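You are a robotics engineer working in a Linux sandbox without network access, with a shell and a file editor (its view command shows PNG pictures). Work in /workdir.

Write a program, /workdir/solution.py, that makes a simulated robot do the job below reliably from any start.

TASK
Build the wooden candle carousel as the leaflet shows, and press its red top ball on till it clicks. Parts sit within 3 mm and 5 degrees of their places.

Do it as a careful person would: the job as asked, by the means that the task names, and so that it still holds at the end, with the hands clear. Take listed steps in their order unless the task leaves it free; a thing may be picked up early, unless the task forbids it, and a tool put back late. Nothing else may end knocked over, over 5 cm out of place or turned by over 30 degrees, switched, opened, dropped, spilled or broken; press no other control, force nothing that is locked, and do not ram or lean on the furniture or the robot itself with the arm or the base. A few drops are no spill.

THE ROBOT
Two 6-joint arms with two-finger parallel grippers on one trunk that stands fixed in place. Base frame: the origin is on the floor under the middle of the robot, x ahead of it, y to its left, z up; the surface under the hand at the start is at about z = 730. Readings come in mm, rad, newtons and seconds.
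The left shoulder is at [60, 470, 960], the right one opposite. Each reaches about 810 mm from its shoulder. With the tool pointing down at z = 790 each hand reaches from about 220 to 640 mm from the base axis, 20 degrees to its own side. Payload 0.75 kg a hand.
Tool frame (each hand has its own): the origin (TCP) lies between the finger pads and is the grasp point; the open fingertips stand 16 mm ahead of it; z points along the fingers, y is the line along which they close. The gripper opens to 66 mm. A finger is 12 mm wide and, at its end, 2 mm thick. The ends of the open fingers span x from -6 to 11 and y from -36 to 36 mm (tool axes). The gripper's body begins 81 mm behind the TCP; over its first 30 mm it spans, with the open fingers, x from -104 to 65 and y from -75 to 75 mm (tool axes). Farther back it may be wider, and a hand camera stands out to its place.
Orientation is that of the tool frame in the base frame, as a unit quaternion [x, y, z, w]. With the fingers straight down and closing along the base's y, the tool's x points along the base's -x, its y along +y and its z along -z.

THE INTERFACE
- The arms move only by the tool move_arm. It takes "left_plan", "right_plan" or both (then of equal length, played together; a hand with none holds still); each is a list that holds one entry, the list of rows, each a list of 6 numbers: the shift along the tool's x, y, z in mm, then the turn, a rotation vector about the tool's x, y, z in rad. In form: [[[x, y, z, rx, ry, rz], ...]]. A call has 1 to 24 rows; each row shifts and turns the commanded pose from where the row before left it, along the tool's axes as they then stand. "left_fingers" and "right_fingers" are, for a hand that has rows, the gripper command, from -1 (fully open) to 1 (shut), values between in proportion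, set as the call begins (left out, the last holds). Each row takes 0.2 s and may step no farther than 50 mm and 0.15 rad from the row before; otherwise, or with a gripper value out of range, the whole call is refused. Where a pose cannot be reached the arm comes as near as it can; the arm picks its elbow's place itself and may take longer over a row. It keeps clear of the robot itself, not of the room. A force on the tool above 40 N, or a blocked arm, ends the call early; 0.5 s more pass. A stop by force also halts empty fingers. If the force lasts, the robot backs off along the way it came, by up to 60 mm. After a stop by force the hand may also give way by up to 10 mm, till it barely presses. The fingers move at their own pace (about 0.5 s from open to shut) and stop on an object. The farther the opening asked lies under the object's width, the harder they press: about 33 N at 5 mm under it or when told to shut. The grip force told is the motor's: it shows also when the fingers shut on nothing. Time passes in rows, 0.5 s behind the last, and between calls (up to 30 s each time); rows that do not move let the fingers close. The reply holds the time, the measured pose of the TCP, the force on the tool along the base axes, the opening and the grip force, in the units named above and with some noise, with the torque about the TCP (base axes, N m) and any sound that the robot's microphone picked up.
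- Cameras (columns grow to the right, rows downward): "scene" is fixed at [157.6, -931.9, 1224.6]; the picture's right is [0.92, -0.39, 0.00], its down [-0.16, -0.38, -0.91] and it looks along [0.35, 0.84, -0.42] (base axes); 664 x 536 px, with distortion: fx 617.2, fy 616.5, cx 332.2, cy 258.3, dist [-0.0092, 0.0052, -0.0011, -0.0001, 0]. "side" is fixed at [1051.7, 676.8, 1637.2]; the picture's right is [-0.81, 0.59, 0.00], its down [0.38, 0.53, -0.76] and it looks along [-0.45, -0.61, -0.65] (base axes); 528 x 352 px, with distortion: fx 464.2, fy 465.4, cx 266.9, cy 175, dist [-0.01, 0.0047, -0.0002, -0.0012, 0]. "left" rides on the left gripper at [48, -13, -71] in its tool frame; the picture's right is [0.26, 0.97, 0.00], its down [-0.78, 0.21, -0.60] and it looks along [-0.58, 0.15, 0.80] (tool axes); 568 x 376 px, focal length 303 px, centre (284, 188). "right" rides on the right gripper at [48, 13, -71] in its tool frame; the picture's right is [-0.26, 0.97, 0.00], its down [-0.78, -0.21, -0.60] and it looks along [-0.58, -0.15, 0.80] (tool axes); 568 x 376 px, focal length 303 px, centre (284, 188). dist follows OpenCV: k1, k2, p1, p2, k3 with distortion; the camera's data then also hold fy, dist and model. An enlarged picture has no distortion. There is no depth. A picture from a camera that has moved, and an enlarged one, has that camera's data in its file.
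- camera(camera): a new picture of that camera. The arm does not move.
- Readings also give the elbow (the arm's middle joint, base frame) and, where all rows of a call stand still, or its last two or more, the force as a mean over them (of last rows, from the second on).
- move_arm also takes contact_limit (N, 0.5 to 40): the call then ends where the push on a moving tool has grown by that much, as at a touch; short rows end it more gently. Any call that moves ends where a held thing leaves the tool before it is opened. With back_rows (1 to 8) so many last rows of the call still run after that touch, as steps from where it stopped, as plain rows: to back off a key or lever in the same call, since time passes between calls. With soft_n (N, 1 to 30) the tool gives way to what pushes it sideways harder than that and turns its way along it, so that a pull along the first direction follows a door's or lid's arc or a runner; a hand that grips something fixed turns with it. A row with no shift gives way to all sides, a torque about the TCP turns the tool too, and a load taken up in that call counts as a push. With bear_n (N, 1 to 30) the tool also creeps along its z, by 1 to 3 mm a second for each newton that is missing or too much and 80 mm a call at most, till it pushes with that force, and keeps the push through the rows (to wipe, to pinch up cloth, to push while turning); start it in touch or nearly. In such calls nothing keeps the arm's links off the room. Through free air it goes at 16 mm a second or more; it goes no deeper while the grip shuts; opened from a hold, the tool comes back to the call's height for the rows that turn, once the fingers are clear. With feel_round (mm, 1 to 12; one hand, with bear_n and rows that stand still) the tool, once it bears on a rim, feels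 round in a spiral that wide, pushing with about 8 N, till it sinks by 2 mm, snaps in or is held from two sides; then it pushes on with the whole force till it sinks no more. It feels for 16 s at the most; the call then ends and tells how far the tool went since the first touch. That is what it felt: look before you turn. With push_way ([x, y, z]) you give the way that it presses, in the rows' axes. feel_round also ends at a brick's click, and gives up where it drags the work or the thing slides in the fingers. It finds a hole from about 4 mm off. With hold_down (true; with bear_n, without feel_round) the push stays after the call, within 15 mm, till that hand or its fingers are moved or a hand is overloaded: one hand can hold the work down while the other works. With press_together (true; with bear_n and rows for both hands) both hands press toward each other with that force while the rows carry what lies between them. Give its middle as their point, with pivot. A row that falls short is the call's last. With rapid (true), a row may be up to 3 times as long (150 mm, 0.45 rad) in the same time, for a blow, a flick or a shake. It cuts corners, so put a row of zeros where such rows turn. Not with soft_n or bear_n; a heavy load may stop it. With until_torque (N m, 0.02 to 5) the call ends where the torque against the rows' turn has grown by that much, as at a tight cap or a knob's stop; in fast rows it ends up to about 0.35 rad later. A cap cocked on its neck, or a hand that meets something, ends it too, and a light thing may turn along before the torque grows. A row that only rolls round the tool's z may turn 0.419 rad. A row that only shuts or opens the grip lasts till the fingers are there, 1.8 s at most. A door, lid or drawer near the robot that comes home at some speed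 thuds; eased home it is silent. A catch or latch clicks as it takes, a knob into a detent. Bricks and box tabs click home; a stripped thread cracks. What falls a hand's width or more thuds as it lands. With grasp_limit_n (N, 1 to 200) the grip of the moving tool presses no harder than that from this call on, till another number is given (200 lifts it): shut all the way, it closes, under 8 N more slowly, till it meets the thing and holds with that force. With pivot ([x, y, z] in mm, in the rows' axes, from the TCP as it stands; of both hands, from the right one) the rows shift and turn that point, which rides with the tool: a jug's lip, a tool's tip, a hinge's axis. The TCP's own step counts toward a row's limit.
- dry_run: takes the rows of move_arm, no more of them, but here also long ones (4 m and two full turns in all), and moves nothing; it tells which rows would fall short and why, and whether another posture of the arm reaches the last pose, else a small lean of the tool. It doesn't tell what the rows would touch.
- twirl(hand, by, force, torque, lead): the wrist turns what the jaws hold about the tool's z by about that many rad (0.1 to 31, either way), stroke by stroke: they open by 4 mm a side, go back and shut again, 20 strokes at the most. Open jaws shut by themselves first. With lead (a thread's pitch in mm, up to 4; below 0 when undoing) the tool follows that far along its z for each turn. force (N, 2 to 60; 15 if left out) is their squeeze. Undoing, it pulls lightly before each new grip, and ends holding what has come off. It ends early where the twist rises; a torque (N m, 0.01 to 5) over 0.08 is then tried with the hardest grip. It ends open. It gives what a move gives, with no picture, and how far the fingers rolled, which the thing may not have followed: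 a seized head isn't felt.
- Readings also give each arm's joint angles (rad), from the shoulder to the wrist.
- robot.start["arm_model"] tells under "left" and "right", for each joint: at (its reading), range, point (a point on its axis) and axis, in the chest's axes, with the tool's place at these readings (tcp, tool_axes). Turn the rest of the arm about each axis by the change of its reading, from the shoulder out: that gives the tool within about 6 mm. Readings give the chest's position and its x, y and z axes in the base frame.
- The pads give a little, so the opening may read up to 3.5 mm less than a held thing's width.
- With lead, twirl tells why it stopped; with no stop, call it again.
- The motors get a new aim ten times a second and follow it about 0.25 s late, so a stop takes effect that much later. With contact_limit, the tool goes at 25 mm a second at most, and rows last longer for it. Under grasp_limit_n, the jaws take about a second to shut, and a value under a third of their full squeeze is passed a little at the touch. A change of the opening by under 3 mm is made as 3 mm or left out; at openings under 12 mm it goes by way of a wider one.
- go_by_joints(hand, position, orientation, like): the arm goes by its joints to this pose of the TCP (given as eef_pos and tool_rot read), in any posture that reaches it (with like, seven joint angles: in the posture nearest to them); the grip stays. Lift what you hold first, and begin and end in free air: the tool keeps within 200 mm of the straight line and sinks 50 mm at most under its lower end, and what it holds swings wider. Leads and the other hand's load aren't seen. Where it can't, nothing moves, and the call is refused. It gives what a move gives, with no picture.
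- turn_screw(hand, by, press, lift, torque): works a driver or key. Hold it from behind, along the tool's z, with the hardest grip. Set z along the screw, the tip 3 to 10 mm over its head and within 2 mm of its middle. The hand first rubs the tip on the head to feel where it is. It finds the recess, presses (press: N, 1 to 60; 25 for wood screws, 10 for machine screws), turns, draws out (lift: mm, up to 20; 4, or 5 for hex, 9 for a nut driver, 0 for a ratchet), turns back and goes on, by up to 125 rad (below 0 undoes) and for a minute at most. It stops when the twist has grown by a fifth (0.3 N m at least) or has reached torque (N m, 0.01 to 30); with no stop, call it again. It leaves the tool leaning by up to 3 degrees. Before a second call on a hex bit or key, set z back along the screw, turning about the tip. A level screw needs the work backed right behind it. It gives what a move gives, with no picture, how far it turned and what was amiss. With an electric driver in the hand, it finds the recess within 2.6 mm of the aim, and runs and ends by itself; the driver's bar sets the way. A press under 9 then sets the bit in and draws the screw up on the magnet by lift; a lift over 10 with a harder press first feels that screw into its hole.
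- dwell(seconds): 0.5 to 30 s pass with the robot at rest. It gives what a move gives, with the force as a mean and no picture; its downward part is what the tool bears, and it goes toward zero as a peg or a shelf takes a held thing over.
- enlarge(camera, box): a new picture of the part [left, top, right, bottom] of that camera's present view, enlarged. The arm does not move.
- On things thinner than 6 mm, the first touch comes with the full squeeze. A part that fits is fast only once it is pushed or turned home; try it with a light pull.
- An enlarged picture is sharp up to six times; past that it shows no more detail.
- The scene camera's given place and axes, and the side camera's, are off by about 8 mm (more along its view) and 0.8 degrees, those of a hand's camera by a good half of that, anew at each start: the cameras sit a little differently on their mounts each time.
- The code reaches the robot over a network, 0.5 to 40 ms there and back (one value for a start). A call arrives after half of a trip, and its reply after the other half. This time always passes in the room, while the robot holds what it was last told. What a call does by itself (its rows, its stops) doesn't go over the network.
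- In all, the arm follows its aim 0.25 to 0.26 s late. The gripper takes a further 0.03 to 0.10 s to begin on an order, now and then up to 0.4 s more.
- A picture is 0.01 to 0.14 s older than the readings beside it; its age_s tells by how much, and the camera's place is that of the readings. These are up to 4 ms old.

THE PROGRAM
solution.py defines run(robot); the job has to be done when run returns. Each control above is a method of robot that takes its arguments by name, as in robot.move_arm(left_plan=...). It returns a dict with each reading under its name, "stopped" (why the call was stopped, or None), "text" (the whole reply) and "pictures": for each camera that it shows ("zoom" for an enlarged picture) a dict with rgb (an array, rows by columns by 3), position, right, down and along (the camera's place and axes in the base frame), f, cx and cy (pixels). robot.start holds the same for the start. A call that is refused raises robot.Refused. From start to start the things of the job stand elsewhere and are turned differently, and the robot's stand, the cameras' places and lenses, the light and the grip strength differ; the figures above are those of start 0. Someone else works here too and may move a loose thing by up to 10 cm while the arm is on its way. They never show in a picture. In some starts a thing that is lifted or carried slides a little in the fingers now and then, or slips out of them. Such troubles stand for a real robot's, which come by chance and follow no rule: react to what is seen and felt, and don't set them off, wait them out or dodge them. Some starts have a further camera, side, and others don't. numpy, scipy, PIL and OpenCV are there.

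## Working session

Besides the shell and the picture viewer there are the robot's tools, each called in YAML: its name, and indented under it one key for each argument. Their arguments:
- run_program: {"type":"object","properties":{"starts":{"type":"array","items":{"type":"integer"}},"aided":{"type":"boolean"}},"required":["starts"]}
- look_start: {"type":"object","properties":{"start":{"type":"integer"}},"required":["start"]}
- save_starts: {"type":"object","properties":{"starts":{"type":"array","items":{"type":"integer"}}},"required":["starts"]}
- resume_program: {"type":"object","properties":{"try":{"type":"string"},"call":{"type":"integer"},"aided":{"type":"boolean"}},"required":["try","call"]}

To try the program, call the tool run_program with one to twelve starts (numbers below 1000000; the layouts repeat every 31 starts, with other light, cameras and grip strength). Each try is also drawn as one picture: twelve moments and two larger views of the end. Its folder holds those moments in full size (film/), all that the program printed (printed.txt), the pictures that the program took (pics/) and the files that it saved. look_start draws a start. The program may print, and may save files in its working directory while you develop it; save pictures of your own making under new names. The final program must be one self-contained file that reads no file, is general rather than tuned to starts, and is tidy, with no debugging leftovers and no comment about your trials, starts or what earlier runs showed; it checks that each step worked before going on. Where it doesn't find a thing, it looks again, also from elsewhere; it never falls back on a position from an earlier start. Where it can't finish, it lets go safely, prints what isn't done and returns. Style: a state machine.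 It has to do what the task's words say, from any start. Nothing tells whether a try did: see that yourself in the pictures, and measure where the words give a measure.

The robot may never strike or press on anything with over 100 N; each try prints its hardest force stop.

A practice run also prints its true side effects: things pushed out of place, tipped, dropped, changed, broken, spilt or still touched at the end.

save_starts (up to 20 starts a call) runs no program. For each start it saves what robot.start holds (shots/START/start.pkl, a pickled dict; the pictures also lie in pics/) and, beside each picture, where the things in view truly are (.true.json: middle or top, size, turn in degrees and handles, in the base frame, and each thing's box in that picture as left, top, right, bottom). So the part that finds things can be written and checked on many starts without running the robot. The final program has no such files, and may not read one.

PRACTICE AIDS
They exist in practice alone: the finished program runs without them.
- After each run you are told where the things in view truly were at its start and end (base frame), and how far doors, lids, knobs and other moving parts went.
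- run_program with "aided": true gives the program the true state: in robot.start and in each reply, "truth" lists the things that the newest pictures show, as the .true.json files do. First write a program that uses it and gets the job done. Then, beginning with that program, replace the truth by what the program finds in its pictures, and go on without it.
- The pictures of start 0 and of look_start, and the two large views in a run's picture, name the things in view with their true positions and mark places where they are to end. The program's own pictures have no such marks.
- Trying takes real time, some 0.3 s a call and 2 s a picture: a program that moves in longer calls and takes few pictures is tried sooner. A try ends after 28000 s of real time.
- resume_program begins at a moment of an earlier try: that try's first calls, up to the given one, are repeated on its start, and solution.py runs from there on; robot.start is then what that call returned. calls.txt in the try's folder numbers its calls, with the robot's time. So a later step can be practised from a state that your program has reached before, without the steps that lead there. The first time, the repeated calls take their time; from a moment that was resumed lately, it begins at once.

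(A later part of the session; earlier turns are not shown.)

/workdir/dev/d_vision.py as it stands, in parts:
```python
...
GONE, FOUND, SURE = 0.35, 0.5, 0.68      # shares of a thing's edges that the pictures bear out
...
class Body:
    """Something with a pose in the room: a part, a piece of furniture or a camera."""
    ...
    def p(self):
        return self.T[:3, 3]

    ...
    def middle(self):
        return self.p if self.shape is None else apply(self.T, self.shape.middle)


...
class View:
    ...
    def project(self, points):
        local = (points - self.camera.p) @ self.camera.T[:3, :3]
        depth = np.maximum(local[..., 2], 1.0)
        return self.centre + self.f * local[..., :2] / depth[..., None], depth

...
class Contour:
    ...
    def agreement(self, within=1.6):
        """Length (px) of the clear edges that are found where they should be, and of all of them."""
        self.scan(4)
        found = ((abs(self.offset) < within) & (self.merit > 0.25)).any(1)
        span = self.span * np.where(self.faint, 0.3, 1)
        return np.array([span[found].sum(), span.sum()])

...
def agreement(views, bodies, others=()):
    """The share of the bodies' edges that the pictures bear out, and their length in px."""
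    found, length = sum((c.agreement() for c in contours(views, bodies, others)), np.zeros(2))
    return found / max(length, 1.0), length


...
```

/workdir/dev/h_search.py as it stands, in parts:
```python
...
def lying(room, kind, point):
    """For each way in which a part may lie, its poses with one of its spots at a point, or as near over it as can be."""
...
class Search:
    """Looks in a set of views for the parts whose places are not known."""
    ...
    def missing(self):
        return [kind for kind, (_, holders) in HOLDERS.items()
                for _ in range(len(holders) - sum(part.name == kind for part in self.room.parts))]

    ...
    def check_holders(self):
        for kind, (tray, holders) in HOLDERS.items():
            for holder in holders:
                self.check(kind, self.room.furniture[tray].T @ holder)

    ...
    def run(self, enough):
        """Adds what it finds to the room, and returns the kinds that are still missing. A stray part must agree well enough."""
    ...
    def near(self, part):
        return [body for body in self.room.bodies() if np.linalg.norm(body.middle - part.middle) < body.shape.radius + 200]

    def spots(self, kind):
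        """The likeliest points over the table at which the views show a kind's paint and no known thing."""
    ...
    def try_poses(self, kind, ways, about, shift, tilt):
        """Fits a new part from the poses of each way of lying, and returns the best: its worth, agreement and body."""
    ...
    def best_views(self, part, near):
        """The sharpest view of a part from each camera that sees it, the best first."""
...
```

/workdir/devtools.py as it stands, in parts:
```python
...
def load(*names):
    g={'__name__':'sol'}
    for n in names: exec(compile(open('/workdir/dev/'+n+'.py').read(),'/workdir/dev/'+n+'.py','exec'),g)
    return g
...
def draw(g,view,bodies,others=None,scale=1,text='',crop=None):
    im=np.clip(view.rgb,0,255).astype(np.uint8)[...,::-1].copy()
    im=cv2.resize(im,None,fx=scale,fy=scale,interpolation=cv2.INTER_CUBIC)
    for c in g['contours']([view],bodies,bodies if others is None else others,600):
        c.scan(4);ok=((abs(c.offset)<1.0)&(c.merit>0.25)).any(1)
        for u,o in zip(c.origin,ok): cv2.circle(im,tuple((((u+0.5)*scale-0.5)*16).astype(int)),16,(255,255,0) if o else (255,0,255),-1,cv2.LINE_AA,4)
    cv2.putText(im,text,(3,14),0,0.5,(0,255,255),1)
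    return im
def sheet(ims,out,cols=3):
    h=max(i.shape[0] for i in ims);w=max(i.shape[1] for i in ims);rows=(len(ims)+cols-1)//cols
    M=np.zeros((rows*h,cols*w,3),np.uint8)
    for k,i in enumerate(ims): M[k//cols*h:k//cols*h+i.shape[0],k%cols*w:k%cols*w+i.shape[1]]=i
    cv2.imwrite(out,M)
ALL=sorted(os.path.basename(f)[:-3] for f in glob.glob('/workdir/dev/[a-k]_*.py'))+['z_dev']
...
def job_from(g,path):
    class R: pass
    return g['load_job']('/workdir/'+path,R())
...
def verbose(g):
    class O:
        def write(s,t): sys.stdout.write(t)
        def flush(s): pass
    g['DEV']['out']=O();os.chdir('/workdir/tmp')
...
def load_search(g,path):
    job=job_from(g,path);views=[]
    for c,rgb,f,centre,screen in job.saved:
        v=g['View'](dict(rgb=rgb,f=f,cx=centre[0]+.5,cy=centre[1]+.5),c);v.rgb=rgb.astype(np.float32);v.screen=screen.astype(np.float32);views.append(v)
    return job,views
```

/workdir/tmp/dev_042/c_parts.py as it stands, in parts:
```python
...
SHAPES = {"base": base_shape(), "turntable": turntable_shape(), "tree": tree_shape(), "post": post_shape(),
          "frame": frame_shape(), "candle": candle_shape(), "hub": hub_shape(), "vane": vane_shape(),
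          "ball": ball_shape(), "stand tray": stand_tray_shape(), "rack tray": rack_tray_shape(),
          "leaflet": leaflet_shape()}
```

```bash
cd /workdir && cat dev/k_job.py; cat tmp/p5.py; cat tmp/r12.py
```

```text
# ---------------------------------------------------------------- the job

# Rounds of places to look at, beside the base and for the left hand; the right hand takes their mirror images.
OUTLOOKS = [[(-20, 180, 0), (90, 300, 0), (-110, 300, 0), (60, 60, 0)],
            [(-170, 120, 0), (-60, 430, 0), (150, 150, 0), (-40, 30, 0)],
            [(-170, 380, 0), (120, 430, 0), (200, 20, 0), (0, 250, 0)]]
ASKEW = {"post": 2.2 * DEG, "ball": 2.2 * DEG, None: 3 * DEG}      # before these steps, and at the end, the rotors are set straight
PATIENCE = 7                  # setbacks in a row, and turns of a rotor, before it stops trying
HANDOVERS = 3                 # of one part, before it is laid down instead


class Job:
    """The state machine: each state does its step, checks it, and names the next state."""

    def __init__(self, robot):
        self.room, self.state = Room(robot), "survey"
        self.plan = None                               # what the next state is to carry out
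        self.setback = None                            # the latest thing that went wrong
        self.setbacks = self.turns = self.best = 0     # counted since the work last got further than ever
        self.handovers = 0                             # since the latest part was taken up
        self.spurned = []                              # poses of the tool from which a grasp has failed
        self.surveyed = self.inspected = False

    def run(self):
        while self.state:
            checkpoint(self)  #dev
            try:
                self.state = getattr(self, self.state)()
            except Exception as setback:
                note("SETBACK", setback); trace(setback)  #dev
                self.setback, self.setbacks = setback, self.setbacks + 1
                self.state = "give_up" if self.setbacks > PATIENCE else "recover" if self.surveyed else "survey"

    def look_from_above(self, outlooks):
        room, views = self.room, []
        for arm, side in zip(room.arms, (1, -1)):
            for x, y, z in outlooks:
                views += room.overlook(arm, apply(room.base.T, [x, side * y, z]))
            room.travel(arm, REST, OPEN)
        return views

    # ---- states

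    def survey(self):
        """Finds where the cameras, the base and the trays are."""
        room = self.room
        for arm in room.arms:
            if room.find_mount(arm) < GONE:
                raise Setback(f"the {arm.hand} camera does not show the fingers")
            arm.follow(np.linspace(arm.q, REST, 10))
        cameras = [Body(name, None, picture_pose(picture)) for name, picture in room.lenses.items() if name not in HANDS]
        leading = cameras.pop(self.setbacks % len(cameras))
        if room.find_base(leading) < GONE:
            raise Setback("the base is not to be found")
        room.fixed = [leading] + [camera for camera in cameras if room.place_camera(camera) > GONE]
        room.place_furniture(room.fixed_survey())
        self.surveyed = True
        return "search"

    def search(self):
        """Looks the table over, and from further places as long as a part is missing."""
        room, latest = self.room, []
        for arm in room.arms:
            room.travel(arm, REST, OPEN)
        room.follow_base()
        for tray in TRAYS:
            room.follow(room.furniture[tray], room.lying_on(room.furniture[tray]), FOUND)
        fixed = room.fixed_survey()
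        Search(room, fixed).check_holders()
        for outlooks, enough in zip(OUTLOOKS, np.linspace(SURE, FOUND + 0.05, len(OUTLOOKS))):
            earlier, latest = latest, self.look_from_above(outlooks)
            search = Search(room, fixed + earlier + latest)
            search.review()
            missing = search.run(enough)
            note("missing", missing)  #dev
            if not missing:
                break
        return "choose"

    def choose(self):
        """Picks the next step of the leaflet, and the way to do it."""
        room, places = self.room, self.room.open_places()
        kind = places[0].kind if places else None
        if len(PLACES) - len(places) > self.best:
            self.best, self.setbacks, self.turns, self.spurned = len(PLACES) - len(places), 0, 0, []
        if kind is None and not room.clicked:
            return "press"
        for rotor in room.built("hub") + room.built("turntable"):
            if abs(room.askew(rotor)) > ASKEW.get(kind, np.inf) and self.plan_turn(rotor, -room.askew(rotor)):
                return "turn"
        if kind is None:
            return "finish" if self.inspected else "inspect"
        self.inspected = False
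        loose = [part for part in room.parts if part.name == kind and not part.place]
        if not loose:
            raise Setback(f"a {kind} is not to be found")
        cost, self.plan, angle = Planner(room, kind, self.turns < PATIENCE).best_pick(loose, self.spurned)
        note("plan", kind, cost, self.plan and self.plan.arm.hand, self.plan and tilt_of(self.plan), angle / DEG)  #dev
        if self.plan is None:
            raise Setback(f"no way to take the {kind}")
        return "turn" if angle and self.plan_turn(room.built(places[0].host)[0], angle) else "fetch"

    def plan_turn(self, rotor, angle):
        angle, hold = best_stroke(self.room, rotor, angle) if self.turns < PATIENCE else (0, None)
        if hold is not None:
            self.plan, self.turns = (rotor, angle, hold), self.turns + 1
        return hold is not None

    def turn(self):
        turn_rotor(self.room, *self.plan)
        self.inspected = False
        return "choose"

    def fetch(self):
        self.spurned, self.handovers = self.spurned + [self.plan.tool], 0
        grasp(self.room, self.plan)
        lift(self.room, self.plan)
        return "carry"

    def carry(self):
        """Decides where the held part goes next, now that it is seen how it lies in the hand."""
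        room = self.room
        arm = next(arm for arm in room.arms if arm.held)
        planner = Planner(room, arm.held.name)
        cost, place, turned = planner.best_seat(arm)
        _, hold, posture, onward = planner.best_handover([(0, arm.hold)], min(cost, DETOUR_COST))
        note("carry", cost, _, hold and tilt_of(onward))  #dev
        if hold is not None and self.handovers < HANDOVERS:
            self.plan, self.handovers = (hold, posture, onward), self.handovers + 1
            return "hand_over"
        if cost > DETOUR_COST:
            return "put_aside"
        self.plan = Fitting(room, arm, place, turned)
        return "fit"

    def hand_over(self):
        hand_over(self.room, *self.plan)
        return "carry"

    def fit(self):
        self.plan.run()
        self.plan.leave()
        return "choose"

    def press(self):
        press_ball(self.room, self.room.built("ball")[0])
        self.inspected = False
        return "choose"

    def put_aside(self):
        """Lays down what is held, to take it anew."""
        for arm in self.room.arms:
            if arm.hold:
                kind = arm.held.name
                lay_down(self.room, arm.hold)
                raise Setback(f"the {kind} had to be laid down")

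    def recover(self):
        """Gets the hands free after a setback, and finds out what they still hold."""
        room = self.room
        reply = room.robot.dwell(seconds=0.5)
        for arm in room.arms:
            arm.read(reply)
            if arm.hold and arm.width < arm.hold.width - 6:
                room.parts.remove(arm.held)
                arm.hold = None
        if isinstance(self.setback, Stopped):
            self.setback.arm.retreat()
        for arm in sorted(room.arms, key=lambda arm: arm.hold is not None):
            room.come_clear(arm)
        for arm in room.arms:
            if arm.hold:
                room.follow_base()
                if self.setbacks % 3 == 0:
                    return "put_aside"
                Look(room, [arm], arm.held, arm.held.middle).fit_held(arm)
                return "carry"
        return "choose" if isinstance(self.setback, Blocked) and self.setbacks % 3 else "search"

    def inspect(self):
        """Looks the finished carousel over."""
        room = self.room
        views = self.look_from_above([(0, 30, 150), (0, 30, 60)])
        Search(room, views + [room.shoot(camera, apply(room.base.T, 100 * Z), 130) for camera in room.fixed]).review()
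        self.inspected = True
        if room.open_places():
            raise Setback(f"a {room.open_places()[0].kind} does not sit in its place")
        return "choose"

    def finish(self):
        for arm in self.room.arms:
            self.room.travel(arm, REST, OPEN)
        print("The carousel is built, and its top ball has clicked on.")

    def give_up(self):
        """Lets go of what is held, clears the hands and tells what is left to do."""
        room = self.room
        for arm in room.arms if self.surveyed else ():
            for step in (lambda: arm.hold and lay_down(room, arm.hold), lambda: room.come_clear(arm), lambda: room.travel(arm, REST)):
                try:
                    step()
                except Exception as setback:
                    print("Could not clear the", arm.hand, "hand:", setback)
        print(f"Stopped, as {self.setback}. Not built in:", ", ".join(place.kind for place in room.open_places()))


def run(robot):
    Job(robot).run()
from devtools import *
g=load(*ALL);globals().update({k:v for k,v in g.items() if k[0]!='_' and k not in('load','sheet','draw')})
rng=np.random.default_rng(int(sys.argv[2]));done=set()
for f in sorted(glob.glob(f'runs/{sys.argv[1]}/ck*_fetch.pkl'))[::-1]:
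    job=job_from(g,f);room=job.room;part=job.plan.part;kind=part.name
    if kind in done or len(sys.argv)>3 and kind not in sys.argv[3]: continue
    done.add(kind)
    for a in room.arms: a.q=REST.copy()
    out=[];t=time.time()
    for w,down in enumerate(LOOKS[kind][3]):
        res=[]
        while len(res)<4:
            spot=room.base.p+[rng.uniform(-200,120),rng.uniform(-330,330),0]
            way=lying(room,kind,spot)[w];part.T=way[rng.integers(len(way))]
            pts=apply(part.T,part.shape.skin);sp=Space(room,room.arms[0],[part],False)
            if sp.cloud.query(pts)[0].min()<3 or np.ptp(room.floor(pts))>0 or np.linalg.norm((spot-room.base.p)[:2])<95: continue
            cost,hold,angle=Planner(room,kind,True).best_pick([part])
            res.append('%.0f'%cost+('' if cost<25 else str((spot-room.base.p)[:2].round().astype(int))))
        out.append(f'{down}:'+','.join(res))
    print(kind,'%.0fs'%(time.time()-t),' | '.join(out),flush=True)
from devtools import *
import resource
g=load(*ALL);globals().update({k:v for k,v in g.items() if k[0]!='_' and k not in('load','sheet','draw')})
for run in sys.argv[1:]:
  seen=set()
  for f in sorted(glob.glob(f'runs/{run}/ck*_carry.pkl')):
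    job=job_from(g,f);room=job.room;arm=[a for a in room.arms if a.held][0]
    key=(arm.held.name,arm.hand,arm.hold.index)
    if key in seen: continue
    seen.add(key);t=time.time()
    try:
        T=best_lay(room,arm.hold);P=T@arm.grip;out=f'{(P[:3,3]-room.base.p).round()} up{P[2,2]:.1f}'
    except Setback as e: out='!!! '+str(e)
    print(run[4:],f[-14:-10],*key,tilt_of(arm.hold),out,'%.1fs'%(time.time()-t))
print(resource.getrusage(0).ru_maxrss/1e3,'MB')
```

```bash
cd /workdir && cat > tmp/s26.py <<'EOF'
from devtools import *
g=load(*ALL);globals().update({k:v for k,v in g.items() if k[0]!='_' and k not in('load','sheet','draw')})
fs=[os.path.abspath(f) for f in sys.argv[1:]]
verbose(g)
for f in fs:
    job,views=load_search(g,os.path.relpath(f,'/workdir'));room=job.room;s=Search(room,views)
    t=time.time()
    room.parts=[p for p in room.parts if p.place or p.name not in('vane',)];s.check_holders()
    print(f[14:],'missing',s.missing(),flush=True)
    print('  ->',s.run(SURE),'%.0fs'%(time.time()-t),flush=True)
EOF
ls runs/*/sv*.pkl; (timeout 500 ./py tmp/s26.py runs/042_start6/sv1580.pkl runs/042_start6/sv1220.pkl > tmp/o1.txt 2>&1 &  timeout 500 ./py tmp/s26.py runs/037_start45/sv0021.pkl runs/038_start4/sv0021.pkl runs/038_start16/sv0021.pkl > tmp/o2.txt 2>&1; wait); cat tmp/o1.txt tmp/o2.txt
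```

```text
runs/037_start45/sv0021.pkl
runs/038_start16/sv0021.pkl
runs/038_start4/sv0021.pkl
runs/041_start10/sv0082.pkl
runs/041_start10/sv0209.pkl
runs/041_start10/sv0274.pkl
runs/041_start10/sv0512.pkl
runs/041_start10/sv0575.pkl
runs/041_start10/sv0808.pkl
runs/042_start6/sv0631.pkl
runs/042_start6/sv0693.pkl
runs/042_start6/sv0908.pkl
runs/042_start6/sv1159.pkl
runs/042_start6/sv1220.pkl
runs/042_start6/sv1314.pkl
runs/042_start6/sv1580.pkl
042_start6/sv1580.pkl missing ['vane', 'vane', 'vane']
[0 0s 11r]    stray vane [408.0, 120.0, 752.0] 0.75 [409.0, 143.0, 750.0] 0.0
[0 0s 19r]    stray vane [404.0, 148.0, 752.0] 0.55 [402.0, 154.0, 750.0] 0.0
[0 0s 28r]    stray vane [400.0, 96.0, 768.0] 0.54 [410.0, 124.0, 756.0] 0.0
[0 0s 35r]    stray vane [416.0, 64.0, 744.0] 0.77 [435.0, 25.0, 754.0] 0.0
[0 0s 44r]    stray vane [388.0, -168.0, 736.0] 0.52 [416.0, -163.0, 739.0] 0.06
[0 0s 54r]    stray vane [388.0, 208.0, 752.0] 0.88 [386.0, 203.0, 749.0] 0.0
[0 0s 63r]    stray vane [388.0, -168.0, 736.0] 0.52 [416.0, -163.0, 739.0] 0.06
[0 0s 71r]    stray vane [420.0, 64.0, 744.0] 0.81 [435.0, 24.0, 754.0] 0.0
  -> [] 70s
042_start6/sv1220.pkl missing ['vane', 'vane']
[0 0s 85r]    stray vane [404.0, 132.0, 760.0] 0.86 [402.0, 144.0, 750.0] 0.0
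[0 0s 95r]    stray vane [420.0, 64.0, 752.0] 0.8 [435.0, 24.0, 754.0] 0.0
  -> [] 24s
037_start45/sv0021.pkl missing ['turntable', 'vane', 'tree', 'tree', 'tree']
[0 0s 10r]    stray turntable [660.0, -236.0, 744.0] 0.9 [678.0, -249.0, 821.0] 0.0
[0 0s 16r]    stray vane [308.0, 112.0, 736.0] 0.92 [308.0, 144.0, 737.0] 0.0
[0 0s 18r]    stray tree [624.0, 120.0, 744.0] 0.83 [624.0, 119.0, 759.0] 0.0
[0 0s 19r]    stray tree [432.0, 400.0, 744.0] 0.84 [431.0, 400.0, 759.0] 0.0
[0 0s 21r]    stray tree [476.0, 400.0, 744.0] 0.89 [478.0, 400.0, 759.0] 0.0
  -> [] 20s
038_start4/sv0021.pkl missing ['turntable', 'tree', 'ball']
[0 0s 33r]    stray turntable [656.0, -272.0, 744.0] 0.88 [671.0, -289.0, 821.0] 0.0
[0 0s 35r]    stray tree [304.0, 204.0, 752.0] 0.84 [304.0, 206.0, 759.0] 0.0
[0 0s 36r]    stray ball [296.0, 40.0, 744.0] 0.46 [297.0, 43.0, 741.0] 0.0
[0 0s 37r]    stray ball [312.0, 60.0, 752.0] 0.29 [298.0, 46.0, 748.0] 0.0
[0 0s 37r]    stray ball [288.0, 68.0, 760.0] 0.34 [297.0, 51.0, 755.0] 0.0
[0 0s 38r]    stray ball [304.0, 16.0, 736.0] 0.57 [300.0, 39.0, 741.0] 0.02
[0 0s 38r]    stray ball [280.0, 92.0, 768.0] 0.18 [285.0, 96.0, 765.0] 0.0
[0 0s 38r]    stray ball [268.0, 132.0, 784.0] 0.09 [269.0, 123.0, 775.0] 0.0
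[0 0s 39r]    stray ball [672.0, 240.0, 784.0] 0.21 [677.0, 242.0, 769.0] 0.0
  -> ['ball'] 17s
038_start16/sv0021.pkl missing ['turntable', 'tree', 'hub', 'ball']
[0 0s 51r]    stray turntable [556.0, -356.0, 752.0] 0.95 [570.0, -376.0, 829.0] 0.0
[0 0s 52r]    stray tree [456.0, 344.0, 752.0] 0.83 [456.0, 344.0, 759.0] 0.0
[0 0s 54r]    stray hub [272.0, 108.0, 752.0] 0.83 [274.0, 110.0, 746.0] 0.0
[0 0s 55r]    stray ball [312.0, 184.0, 752.0] 0.92 [312.0, 182.0, 749.0] 0.0
  -> [] 16s
```

```bash
cd /workdir && grep -n -i "stray\|missing" runs/038_start4/log.txt | head -30; grep -n "SURE\b" dev/[a-d]_*.py | head; ./py - <<'EOF'
import json,glob
for f in glob.glob('shots/4/pics/*scene*.true.json'):
    for t in json.load(open(f)): print(t) if 'ball' in json.dumps(t) else None
EOF
ls runs/038_start4 | head -20
```

```text
26:[62 70s 118r] missing []
dev/d_vision.py:5:GONE, FOUND, SURE = 0.35, 0.5, 0.68      # shares of a thing's edges that the pictures bear out
calls.txt
ck0000_survey.pkl
ck0021_search.pkl
ck0062_choose.pkl
ck0062_fetch.pkl
ck0076_carry.pkl
ck0076_fit.pkl
ck0126_choose.pkl
ck0126_fetch.pkl
ck0140_carry.pkl
ck0140_fit.pkl
ck0172_choose.pkl
ck0172_fetch.pkl
ck0185_carry.pkl
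ck0185_fit.pkl
ck0211_choose.pkl
ck0211_fetch.pkl
ck0227_carry.pkl
ck0227_fit.pkl
ck0276_choose.pkl
```

```bash
cd /workdir && (timeout 500 ./py tmp/p5.py 038_start10 0 "vane hub" > tmp/o1.txt 2>&1 &  timeout 500 ./py tmp/r12.py 038_start10 > tmp/o2.txt 2>&1; wait); cat tmp/o1.txt; tail -32 tmp/o2.txt
```

```text
vane 87s (0, -0.2, 1):18,16,16,20 | (0.15, 0.45, -0.9):6,12,5,7 | (0.1, 0, -1):9,7,4,3 | (0, 0.9, -0.4):17,18,24,14 | (0, -1, 0.3):14,13,28[ -12 -249],28[ 19 214]
hub 32s (0, 0, -1):2,2,2,2 | (0, 0, 1):11,11,11,11
start10 0077 turntable right 55 -15 [  20. -318.   14.] up0.9 2.6s
start10 0135 tree left 10 45 [-74. 221.  13.] up1.0 2.2s
start10 0187 tree left 4 -45 [ 46. 203.   9.] up1.0 3.0s
start10 0327 post right 20 46 [ -14. -196.   13.] up0.3 2.2s
start10 0390 post right 12 -14 [ -14. -196.   13.] up0.3 1.2s
start10 0439 post right 18 30 [ -14. -196.   13.] up0.3 1.8s
start10 0491 frame right 21 -30 [ -24. -283.   13.] up1.0 1.1s
start10 0575 candle left 59 -59 [-14. 222.   9.] up1.0 3.3s
start10 0651 candle right 34 38 [ -25. -223.    9.] up1.0 2.1s
start10 0694 candle right 32 30 [ -26. -223.    9.] up1.0 2.2s
start10 0752 hub right 86 -30 [-115.  162.    9.] up1.0 0.8s
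start10 0805 vane left 120 -45 [-71. 138.  23.] up1.0 1.1s
start10 0959 vane left 36 -44 [-30. 246.  23.] up1.0 1.2s
start10 1054 vane left 119 -30 [-31. 246.  23.] up1.0 1.4s
start10 1121 vane left 133 37 [-47. 223.  23.] up1.0 1.1s
start10 1202 vane left 38 -46 [-106.  236.   23.] up1.0 1.2s
start10 1295 ball left 12 -45 [-34. 164.  10.] up1.0 2.0s
278.464 MB
```

```bash
cd /workdir && cat > tmp/q1.py <<'EOF'
from devtools import *
g=load(*ALL);globals().update({k:v for k,v in g.items() if k[0]!='_' and k not in('load','sheet','draw')})
job=job_from(g,'runs/038_start4/ck0062_choose.pkl')
old=[p for p in job.room.parts if p.name=='ball'][0];print(old.p,old.up,old.middle)
job,views=load_search(g,'runs/038_start4/sv0021.pkl');room=job.room;s=Search(room,views);s.check_holders()
part=Body('ball',SHAPES['ball'],old.T);near=s.near(part);vs=s.best_views(part,near)
print(agreement(vs,[part],near))
for spot in s.spots('ball')[:2]:
    ways=lying(room,'ball',spot)
    for w in ways:
        worth,fit,p=s.try_poses('ball',[w],spot,[6,6,4],0.14);print(spot,len(w),worth,fit,p.p,p.up)
ims=[]
for v in vs:
    im=draw(g,v,[part],near,2);u=v.project(part.middle[None])[0][0]*2
    x,y=int(u[0]),int(u[1]);im=cv2.copyMakeBorder(im,120,120,120,120,0);ims.append(im[y:y+240,x:x+240])
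sheet(ims,'tmp/q1.png',3)
EOF
./py tmp/q1.py; diff <(sed -n 1,200p tmp/dev_042/h_search.py) dev/h_search.py | head -90
```

```text
[313.26  48.57 740.71] [-0.88 -0.47  0.  ] [299.    41.01 740.72]
(np.float64(0.5048465266558967), np.float64(495.19999999999993))
[296.  40. 744.] 1 51.20000000000002 0.4642857142857143 [296.65  35.15 719.99] [-0.11  0.17  0.98]
[296.  40. 744.] 18 52.38 0.4553499597747385 [305.39  57.21 740.8 ] [-0.51 -0.86  0.01]
[312.  60. 752.] 1 -55.999999999999986 0.23333333333333334 [301.46  53.03 727.97] [ 0.02 -0.26  0.96]
[312.  60. 752.] 18 -29.86 0.29163408913213446 [282.31  51.84 747.98] [ 0.94 -0.33  0.  ]
20c20
< # A part's telling paint, the spot that shows it, the turns that repeat its shape, and where down is as it may lie.
---
> # A part's telling paint, the spots that show it, the turns that repeat its shape, and where down is as it may lie.
22,29c22,29
<     "turntable": (WHITE, (0, 0, 16), 3, [(0, 0, -1), (0.4, 0, -1), (1, 0, 0.22)]),
<     "post": (PALE, (0, 0, 72), 0, [(1, 0, 0), (1, 0, -0.35)]),
<     "frame": (PALE, (0, 0, 6), 3, [(0, 0, -1), (0, 0, 1)]),
<     "vane": (PALE, (68, 0, 5), 1, [(0, -0.2, 1), (0.15, 0.45, -0.9), (0.1, 0, -1), (0, 0.9, -0.4), (0, -1, 0.3)]),
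<     "tree": (GREEN, (0, 0, 28), 0, [(0, 0, -1), (1, 0, -0.6), (1, 0, 0.1)]),
<     "hub": (RED, (0, 0, 11), 6, [(0, 0, -1), (0, 0, 1)]),
<     "candle": (RED, (0, 0, 33), 0, [(0, 0, -1), (1, 0, 0)]),
<     "ball": (RED, (0, 0, 18), 0, [(0, 0, -1), (1, 0, -0.2)]),
---
>     "turntable": (WHITE, [(0, 0, 16)], 3, [(0, 0, -1), (0.4, 0, -1), (1, 0, 0.22)]),
>     "post": (PALE, [(0, 0, 72)], 0, [(1, 0, 0), (1, 0, -0.35)]),
>     "frame": (PALE, [(0, 0, 6)], 3, [(0, 0, -1), (0, 0, 1)]),
>     "vane": (PALE, [(68, 0, 5), (15, 0, 5)], 1, [(0, -0.2, 1), (0.15, 0.45, -0.9), (0.1, 0, -1), (0, 0.9, -0.4), (0, -1, 0.3)]),
>     "tree": (GREEN, [(0, 0, 28)], 0, [(0, 0, -1), (1, 0, -0.6), (1, 0, 0.1)]),
>     "hub": (RED, [(0, 0, 11)], 6, [(0, 0, -1), (0, 0, 1)]),
>     "candle": (RED, [(0, 0, 33)], 0, [(0, 0, -1), (1, 0, 0)]),
>     "ball": (RED, [(0, 0, 18)], 0, [(0, 0, -1), (1, 0, -0.2)]),
34,35c34,35
<     """For each way in which a part may lie, its poses with its spot at a point, or as near over it as can be."""
<     _, spot, repeats, downs = LOOKS[kind]
---
>     """For each way in which a part may lie, its poses with one of its spots at a point, or as near over it as can be."""
>     _, spots, repeats, downs = LOOKS[kind]
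37c37
<     for down in downs:
---
>     for spot, down in product(spots, downs):
69c69
<             _, fit, part = self.try_poses(kind, [[T]], 1.5, 0.02)
---
>             _, fit, part = self.try_poses(kind, [[T]], T[:3, 3], 1.5, 0.02)
79c79
<         """Follows the known parts that have stirred, and forgets those that are gone from where they were."""
---
>         """Follows the known parts that have stirred, and forgets those that are gone, or loose and in doubt."""
99c99
<             if length > 150 and share < SURE and self.settle(part, views, near, 3, 0.1)[0] < FOUND:
---
>             if length > 150 and share < SURE and self.settle(part, views, near, 3, 0.1)[0] < (FOUND if part.place else SURE):
104,105c104,105
<     def run(self):
<         """Adds what it finds to the room, and returns the kinds that are still missing."""
---
>     def run(self, enough):
>         """Adds what it finds to the room, and returns the kinds that are still missing. A stray part must agree well enough."""
114,117c114,120
<                 worth, fit, part = self.try_poses(kind, lying(self.room, kind, spot), [6, 6, 4], 0.14)
<                 found += [(worth, part)] * int(fit > FOUND)
<                 if fit > SURE:
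<                     break
---
>                 worth, fit, part = self.try_poses(kind, lying(self.room, kind, spot), spot, [6, 6, 4], 0.14)
>                 skin = apply(part.T, part.shape.skin)
>                 note("   stray", kind, spot.round().tolist(), fit, part.middle.round().tolist(), np.mean(skin[:, 2] < self.room.floor(skin) - 3))  #dev
>                 if fit > enough and np.mean(skin[:, 2] < self.room.floor(skin) - 3) < 0.05:
>                     found.append((worth, part))
>                     if fit > SURE + 0.08:
>                         break
133c136,137
<             shown[k] = view.paint(paint)[row, col] * seen[k]
---
>             painted = view.paint(paint) * (view.stands_out(self.room.base.p) if paint == PALE else 1)
>             shown[k] = painted[row, col] * seen[k]
147c151
<         while score.max() > 0.02 and len(chosen) < 4:
---
>         while score.max() > 0.004 and len(chosen) < 7:
149c153
<             score[np.linalg.norm(points - chosen[-1], axis=1) < 25] = 0
---
>             score[np.linalg.norm((points - chosen[-1])[:, :2], axis=1) < 25] = 0
152c156
<     def try_poses(self, kind, ways, shift, tilt):
---
>     def try_poses(self, kind, ways, about, shift, tilt):
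160,161c164
<                 prior = Prior(part, shift, tilt, apply(part.T, LOOKS[kind][1]))
<                 ranked.append((hunt(views[:4], [part], prior, near, 240), part.T))
---
>                 ranked.append((hunt(views[:4], [part], Prior(part, shift, tilt, about), near, 240), part.T))
```

View /workdir/tmp/q1.png

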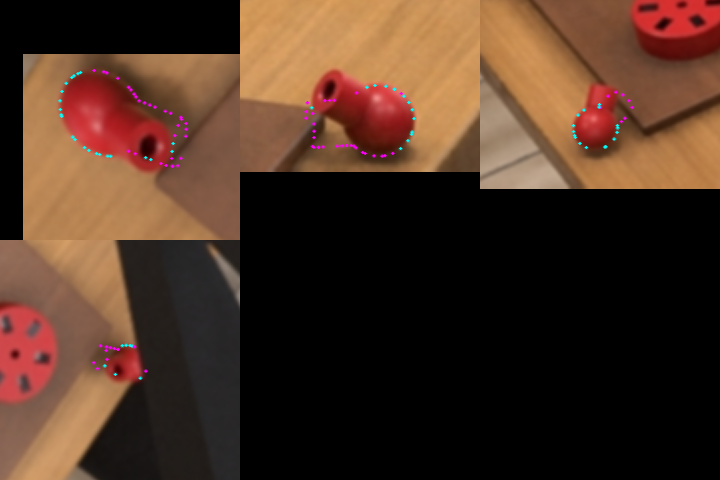

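```bash
cd /workdir && cat dev/c_parts.py; ls shots/4 shots/4/pics; cat shots/4/pics/*scene*.true.json | head -c 3000
```

```text
# ---------------------------------------------------------------- the things (mm)
# Each part's frame has z up as it is built in, with the origin at its foot; a
# vane's origin is where its peg meets its stem, with x toward the blade.

THIRDS = np.arange(3) * 120 * DEG
SIXTHS = np.arange(6) * 60 * DEG
TABLE, TRAY_TOP, BASE_TOP = 730.0, 8.0, 16.0
SOCKET_RING, CUP_RING, PEG_RING, SLOT_RING = 58.0, 75.0, 26.0, 17.85


def arc(r, z, radius, start, stop, n=4):
    return [(r + radius * np.cos(a), z + radius * np.sin(a)) for a in np.linspace(start, stop, n + 1) * DEG]


def mirrored(points, axis):
    """The points together with their images in the plane across an axis."""
    return np.vstack([points, np.multiply(points, 1 - 2 * axis)])


def base_shape():
    shape = Shape().lathe([(0, 0)] + arc(88.6, 6.4, 6.4, -90, -22.5, 3) + [(95, 6.4, ANY)]
                          + arc(88.4, 9.4, 6.6, 0, 90) + [(0, 16)], WOOD, sides=200)
    shape.lathe([(13, 16), (11.9, 16), (11.9, 28), (4.4, 28), (3.2, 26.8), (3.2, 23)], BRASS)
    for a in THIRDS:
        shape.lathe([(11, 16, ANY), (9.95, 16), (9.95, 28), (5.15, 28), (4.2, 27, ANY), (4.2, 23)], WOOD, polar(SOCKET_RING, a))
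        shape.lathe([(11.8, 16), (14.45, 17.8), (9.75, 17.8), (9.75, 29), (8.35, 29), (7.3, 28), (7.3, 24)], BRASS,
                    polar(CUP_RING, a + np.pi))
    return shape.done()


def turntable_shape():
    shape = Shape().lathe([(0, 0), (2, 0), (3, 1), (3, 10.2)], ANY, sides=24)
    shape.lathe([(0, 10.2)] + arc(38.4, 11.7, 1.5, -90, 0, 3) + arc(38.4, 16.3, 1.5, 0, 90, 3) + [(0, 17.8)], WHITE, sides=120)
    shape.lathe([(5, 17.8), (5, 153.8), (2.8, 153.8, ANY), (2.8, 179.5, ANY), (1.8, 180.5, ANY), (0, 180.5)], WOOD,
                sides=32, crease=60 * DEG)
    for a in THIRDS:
        shape.lathe([(2.95, 17.8), (2.95, 24), (2, 25), (0, 25)], WOOD, polar(PEG_RING, a), sides=24, crease=60 * DEG)
    return shape.done()


def tree_shape():
    tiers = [(10, 11.1), (11, 11.7), (7.65, 23.5), (10.1, 23.55), (5.45, 34.5), (8.2, 34.55), (3.3, 45.5), (5.4, 45.55), (0, 59)]
    return Shape().lathe([(0, 0, ANY), (7.8, 0, ANY), (7.8, 11.1)] + tiers, GREEN).done()


def post_shape():
    lower = [(0, 0), (3, 0), (4, 1), (4, 9.55), (7.05, 9.55), (7.05, 14.5), (7.05, 17.5), (7.05, 21.9),
             (5.1, 24.9), (6.8, 29.1), (5.1, 33.2), (6.4, 51.8), (7.15, 70.5)]
    profile = lower + [(r, 144 - z) for r, z in lower[::-1]]
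    for band in (5, 12, 19):
        profile[band] += (ANY,)
    return Shape().lathe(profile, WOOD, sides=32, crease=60 * DEG).done()


def frame_shape():
    shape = Shape().lathe([(7.15, 0), (16, 0), (16, 10), (7.15, 10), (6, 9)], WOOD, sides=60)
    for a in THIRDS:
        shape.lathe([(5.65, 0), (12, 0), (12, 10), (5.65, 10), (4.5, 9)], WOOD, polar(SOCKET_RING, a), sides=60)
        shape.bar((9, -7.9, 0), (51, 7.9, 10), 0.5, WOOD, spin(a))
        shape.patch(apply(spin(a), [(19, -2, 10), (43, -2, 10), (43, 2, 10), (19, 2, 10)]), Z, ANY, WOOD)
    level = shape.edges[:, :3] * [1, 1, 0] + 5 * Z
    holes = np.array([0 * Z] + [polar(SOCKET_RING, a) for a in THIRDS]) + 5 * Z
    by_hole = np.linalg.norm(level[:, None] - holes, axis=2).min(1) < 7.4
    shape.edges = shape.edges[~shape.inside(level, -0.7).any(1) | by_hole | (shape.edges[:, 14] == ANY)]
    return shape.done()


def candle_shape():
    return Shape().lathe([(0, 0), (6, 0), (6.95, 1), (6.95, 61.8), (2, 69.8), (0, 69.8)], RED, crease=60 * DEG).done()


def hub_shape():
    shape = Shape().lathe([(0, 0), (26, 0), (27, 1), (27, 17), (26, 18), (2.9, 18, BLACK), (2.9, 13)], RED, sides=100, crease=60 * DEG)
    for a in SIXTHS:
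        shape.patch(apply(spin(a), [(12.65, -3.2, 18), (23.05, -3.2, 18), (23.05, 3.2, 18), (12.65, 3.2, 18)]), Z, ANY, RED)
    return shape.done()


def vane_shape():
    shape = Shape().bar((-5, -6.1, 0), (40.3, 6.1, 9.4), 0.5, WOOD).bar((-5, -3, -11.35), (5, 3, 1), 0.5, WOOD)
    outline = [(x, y, 1.1) for x, y in [(34.6, 7.95)] + arc(90.4, 11.2, 8.1, 0, 100, 5)]
    return shape.solid(apply(pose(4.8 * Z, turn(27 * DEG * X)), mirrored(mirrored(outline, Y), Z)), WOOD).done()


def ball_shape():
    return Shape().lathe([(0, 0), (7.05, 0), (7.05, 13.1)] + arc(0, 21.4, 10.9, -45, 90, 15), RED, crease=60 * DEG).done()


def tray_shape():
    shape = Shape().bar((-150, -130, 0), (150, 130, TRAY_TOP), 1.0, ANY, pitch=2.0)
    shape.skin = shape.skin[:0]                        # clearance takes a tray's board as a raised floor
    return shape


def stand_tray_shape():
    """The tray in which the candles, the posts and the turntable stand, beside the frame's rails."""
    shape = tray_shape()
    for at in [(x, y) for x in (-110, -45) for y in (-80, 0, 80)]:
        shape.lathe([(10, 8), (10, 18.5), (0, 18.5)], ANY, at, sides=24)
    shape.lathe([(14, 8), (14, 19), (0, 19)], ANY, (90, -75), sides=24)
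    for x in (40, 100):
        shape.bar((x - 3, -16, 8), (x + 3, 120, 16), 0.3, ANY)
    return shape.done()


def rack_tray_shape():
    """The tray with the rack for the vanes and the pegs for the trees."""
    shape = tray_shape()
    shape.bar((-138, 95, 8), (138, 113, 24), 0.3, ANY).bar((-138, 26, 8), (138, 32, 20), 0.3, ANY)
    for at in [(45, -100), (45, -45), (105, -72)]:
        shape.lathe([(2.5, 8), (2.5, 12.5), (0, 12.5)], ANY, at, sides=12)
    return shape.done()


def leaflet_shape():
    return Shape().bar((0, -213, -3), (300, 213, 0), 0.3, WHITE, pose(2 * Z, turn(-61.5 * DEG * Y)), pitch=2.5).done()


SHAPES = {"base": base_shape(), "turntable": turntable_shape(), "tree": tree_shape(), "post": post_shape(),
          "frame": frame_shape(), "candle": candle_shape(), "hub": hub_shape(), "vane": vane_shape(),
          "ball": ball_shape(), "stand tray": stand_tray_shape(), "rack tray": rack_tray_shape(),
          "leaflet": leaflet_shape()}
shots/4:
pics
start.pkl

shots/4/pics:
000_left.json
000_left.png
000_left.true.json
000_right.json
000_right.png
000_right.true.json
000_scene.json
000_scene.png
000_scene.true.json
000_side.json
000_side.png
000_side.true.json
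{"time_s": 0.0, "things": [{"name": "carousel base", "centre": [485.0, -100.0, 744.0], "size": [190.0, 190.0, 29.0], "yaw": -90.0, "tilt": 0, "foot_top_z": [730.0, 759.0], "box": [270, 269, 354, 306]}, {"name": "carousel turntable", "centre": [672.0, -293.0, 820.0], "size": [80.0, 80.0, 181.0], "yaw": 62.0, "tilt": 0, "foot_top_z": [730.0, 911.0], "box": [257, 192, 289, 262]}, {"name": "little fir tree", "centre": [510.0, 107.0, 767.0], "size": [22.0, 22.0, 58.0], "yaw": -90.0, "tilt": 0, "foot_top_z": [738.0, 796.0], "box": [257, 293, 268, 320]}, {"name": "turned post", "centre": [420.0, -272.0, 811.0], "size": [14.0, 14.0, 144.0], "yaw": -90.0, "tilt": 0, "foot_top_z": [739.0, 883.0], "box": [360, 212, 366, 267]}, {"name": "small red candle", "centre": [355.0, -272.0, 773.0], "size": [14.0, 14.0, 70.0], "yaw": -90.0, "tilt": 0, "foot_top_z": [738.0, 808.0], "box": [385, 242, 392, 268]}, {"name": "little fir tree", "centre": [304.0, 201.0, 759.0], "size": [22.0, 22.0, 58.0], "yaw": -35.0, "tilt": 0, "foot_top_z": [730.0, 788.0], "box": [337, 325, 349, 356]}, {"name": "turned post", "centre": [420.0, -352.0, 811.0], "size": [14.0, 14.0, 144.0], "yaw": -90.0, "tilt": 0, "foot_top_z": [739.0, 883.0], "box": [370, 205, 376, 257]}, {"name": "small red candle", "centre": [355.0, -352.0, 773.0], "size": [14.0, 14.0, 70.0], "yaw": -90.0, "tilt": 0, "foot_top_z": [738.0, 808.0], "box": [394, 236, 400, 260]}, {"name": "little fir tree", "centre": [570.0, 80.0, 767.0], "size": [22.0, 22.0, 58.0], "yaw": -90.0, "tilt": 0, "foot_top_z": [738.0, 796.0], "box": [237, 285, 248, 312]}, {"name": "turned post", "centre": [420.0, -432.0, 811.0], "size": [14.0, 14.0, 144.0], "yaw": -90.0, "tilt": 0, "foot_top_z": [739.0, 883.0], "box": [378, 199, 385, 249]}, {"name": "small red candle", "centre":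 [355.0, -432.0, 773.0], "size": [14.0, 14.0, 70.0], "yaw": -90.0, "tilt": 0, "foot_top_z": [738.0, 808.0], "box": [403, 226, 409, 251]}, {"name": "three-armed top frame", "centre": [542.0, -300.0, 751.0], "size": [124.0, 111.0, 10.0], "yaw": -90.0, "tilt": 0, "foot_top_z": [746.0, 756.0], "box": [300, 250, 348, 268]}, {"name": "vane hub", "centre": [370.0, 80.0, 747.0], "size": [54.0, 54.0, 18.0], "yaw": -90.0, "tilt": 0, "foot_top_z": [738.0, 756.0], "box": [319, 310, 346, 328]}, {"name": "wooden vane", "centre": [350.0, 210.0, 756.0], "size": [103.0, 35.0, 26.0], "yaw": -90.0, "tilt": 2, "foot_top_z": [742.0, 770.0], "box": [304, 325, 335, 352]}, {"name": "wooden vane", "centre": [396.0, 210.0, 756.0], "size": [103.0, 35.0, 26.0], "yaw": -90.0, "tilt": 2, "foot_top_z": [742.0, 770.0], "box": [280, 321, 312, 349]}, {"name": "wooden vane", "centre": [442.0, 210.0, 756.0], "size": [103.0, 35.0, 26.0], "yaw": -90.0, "tilt": 2, "foot_top_z": [742.0, 770.0], "box": [257, 319, 290, 346]}]}
```

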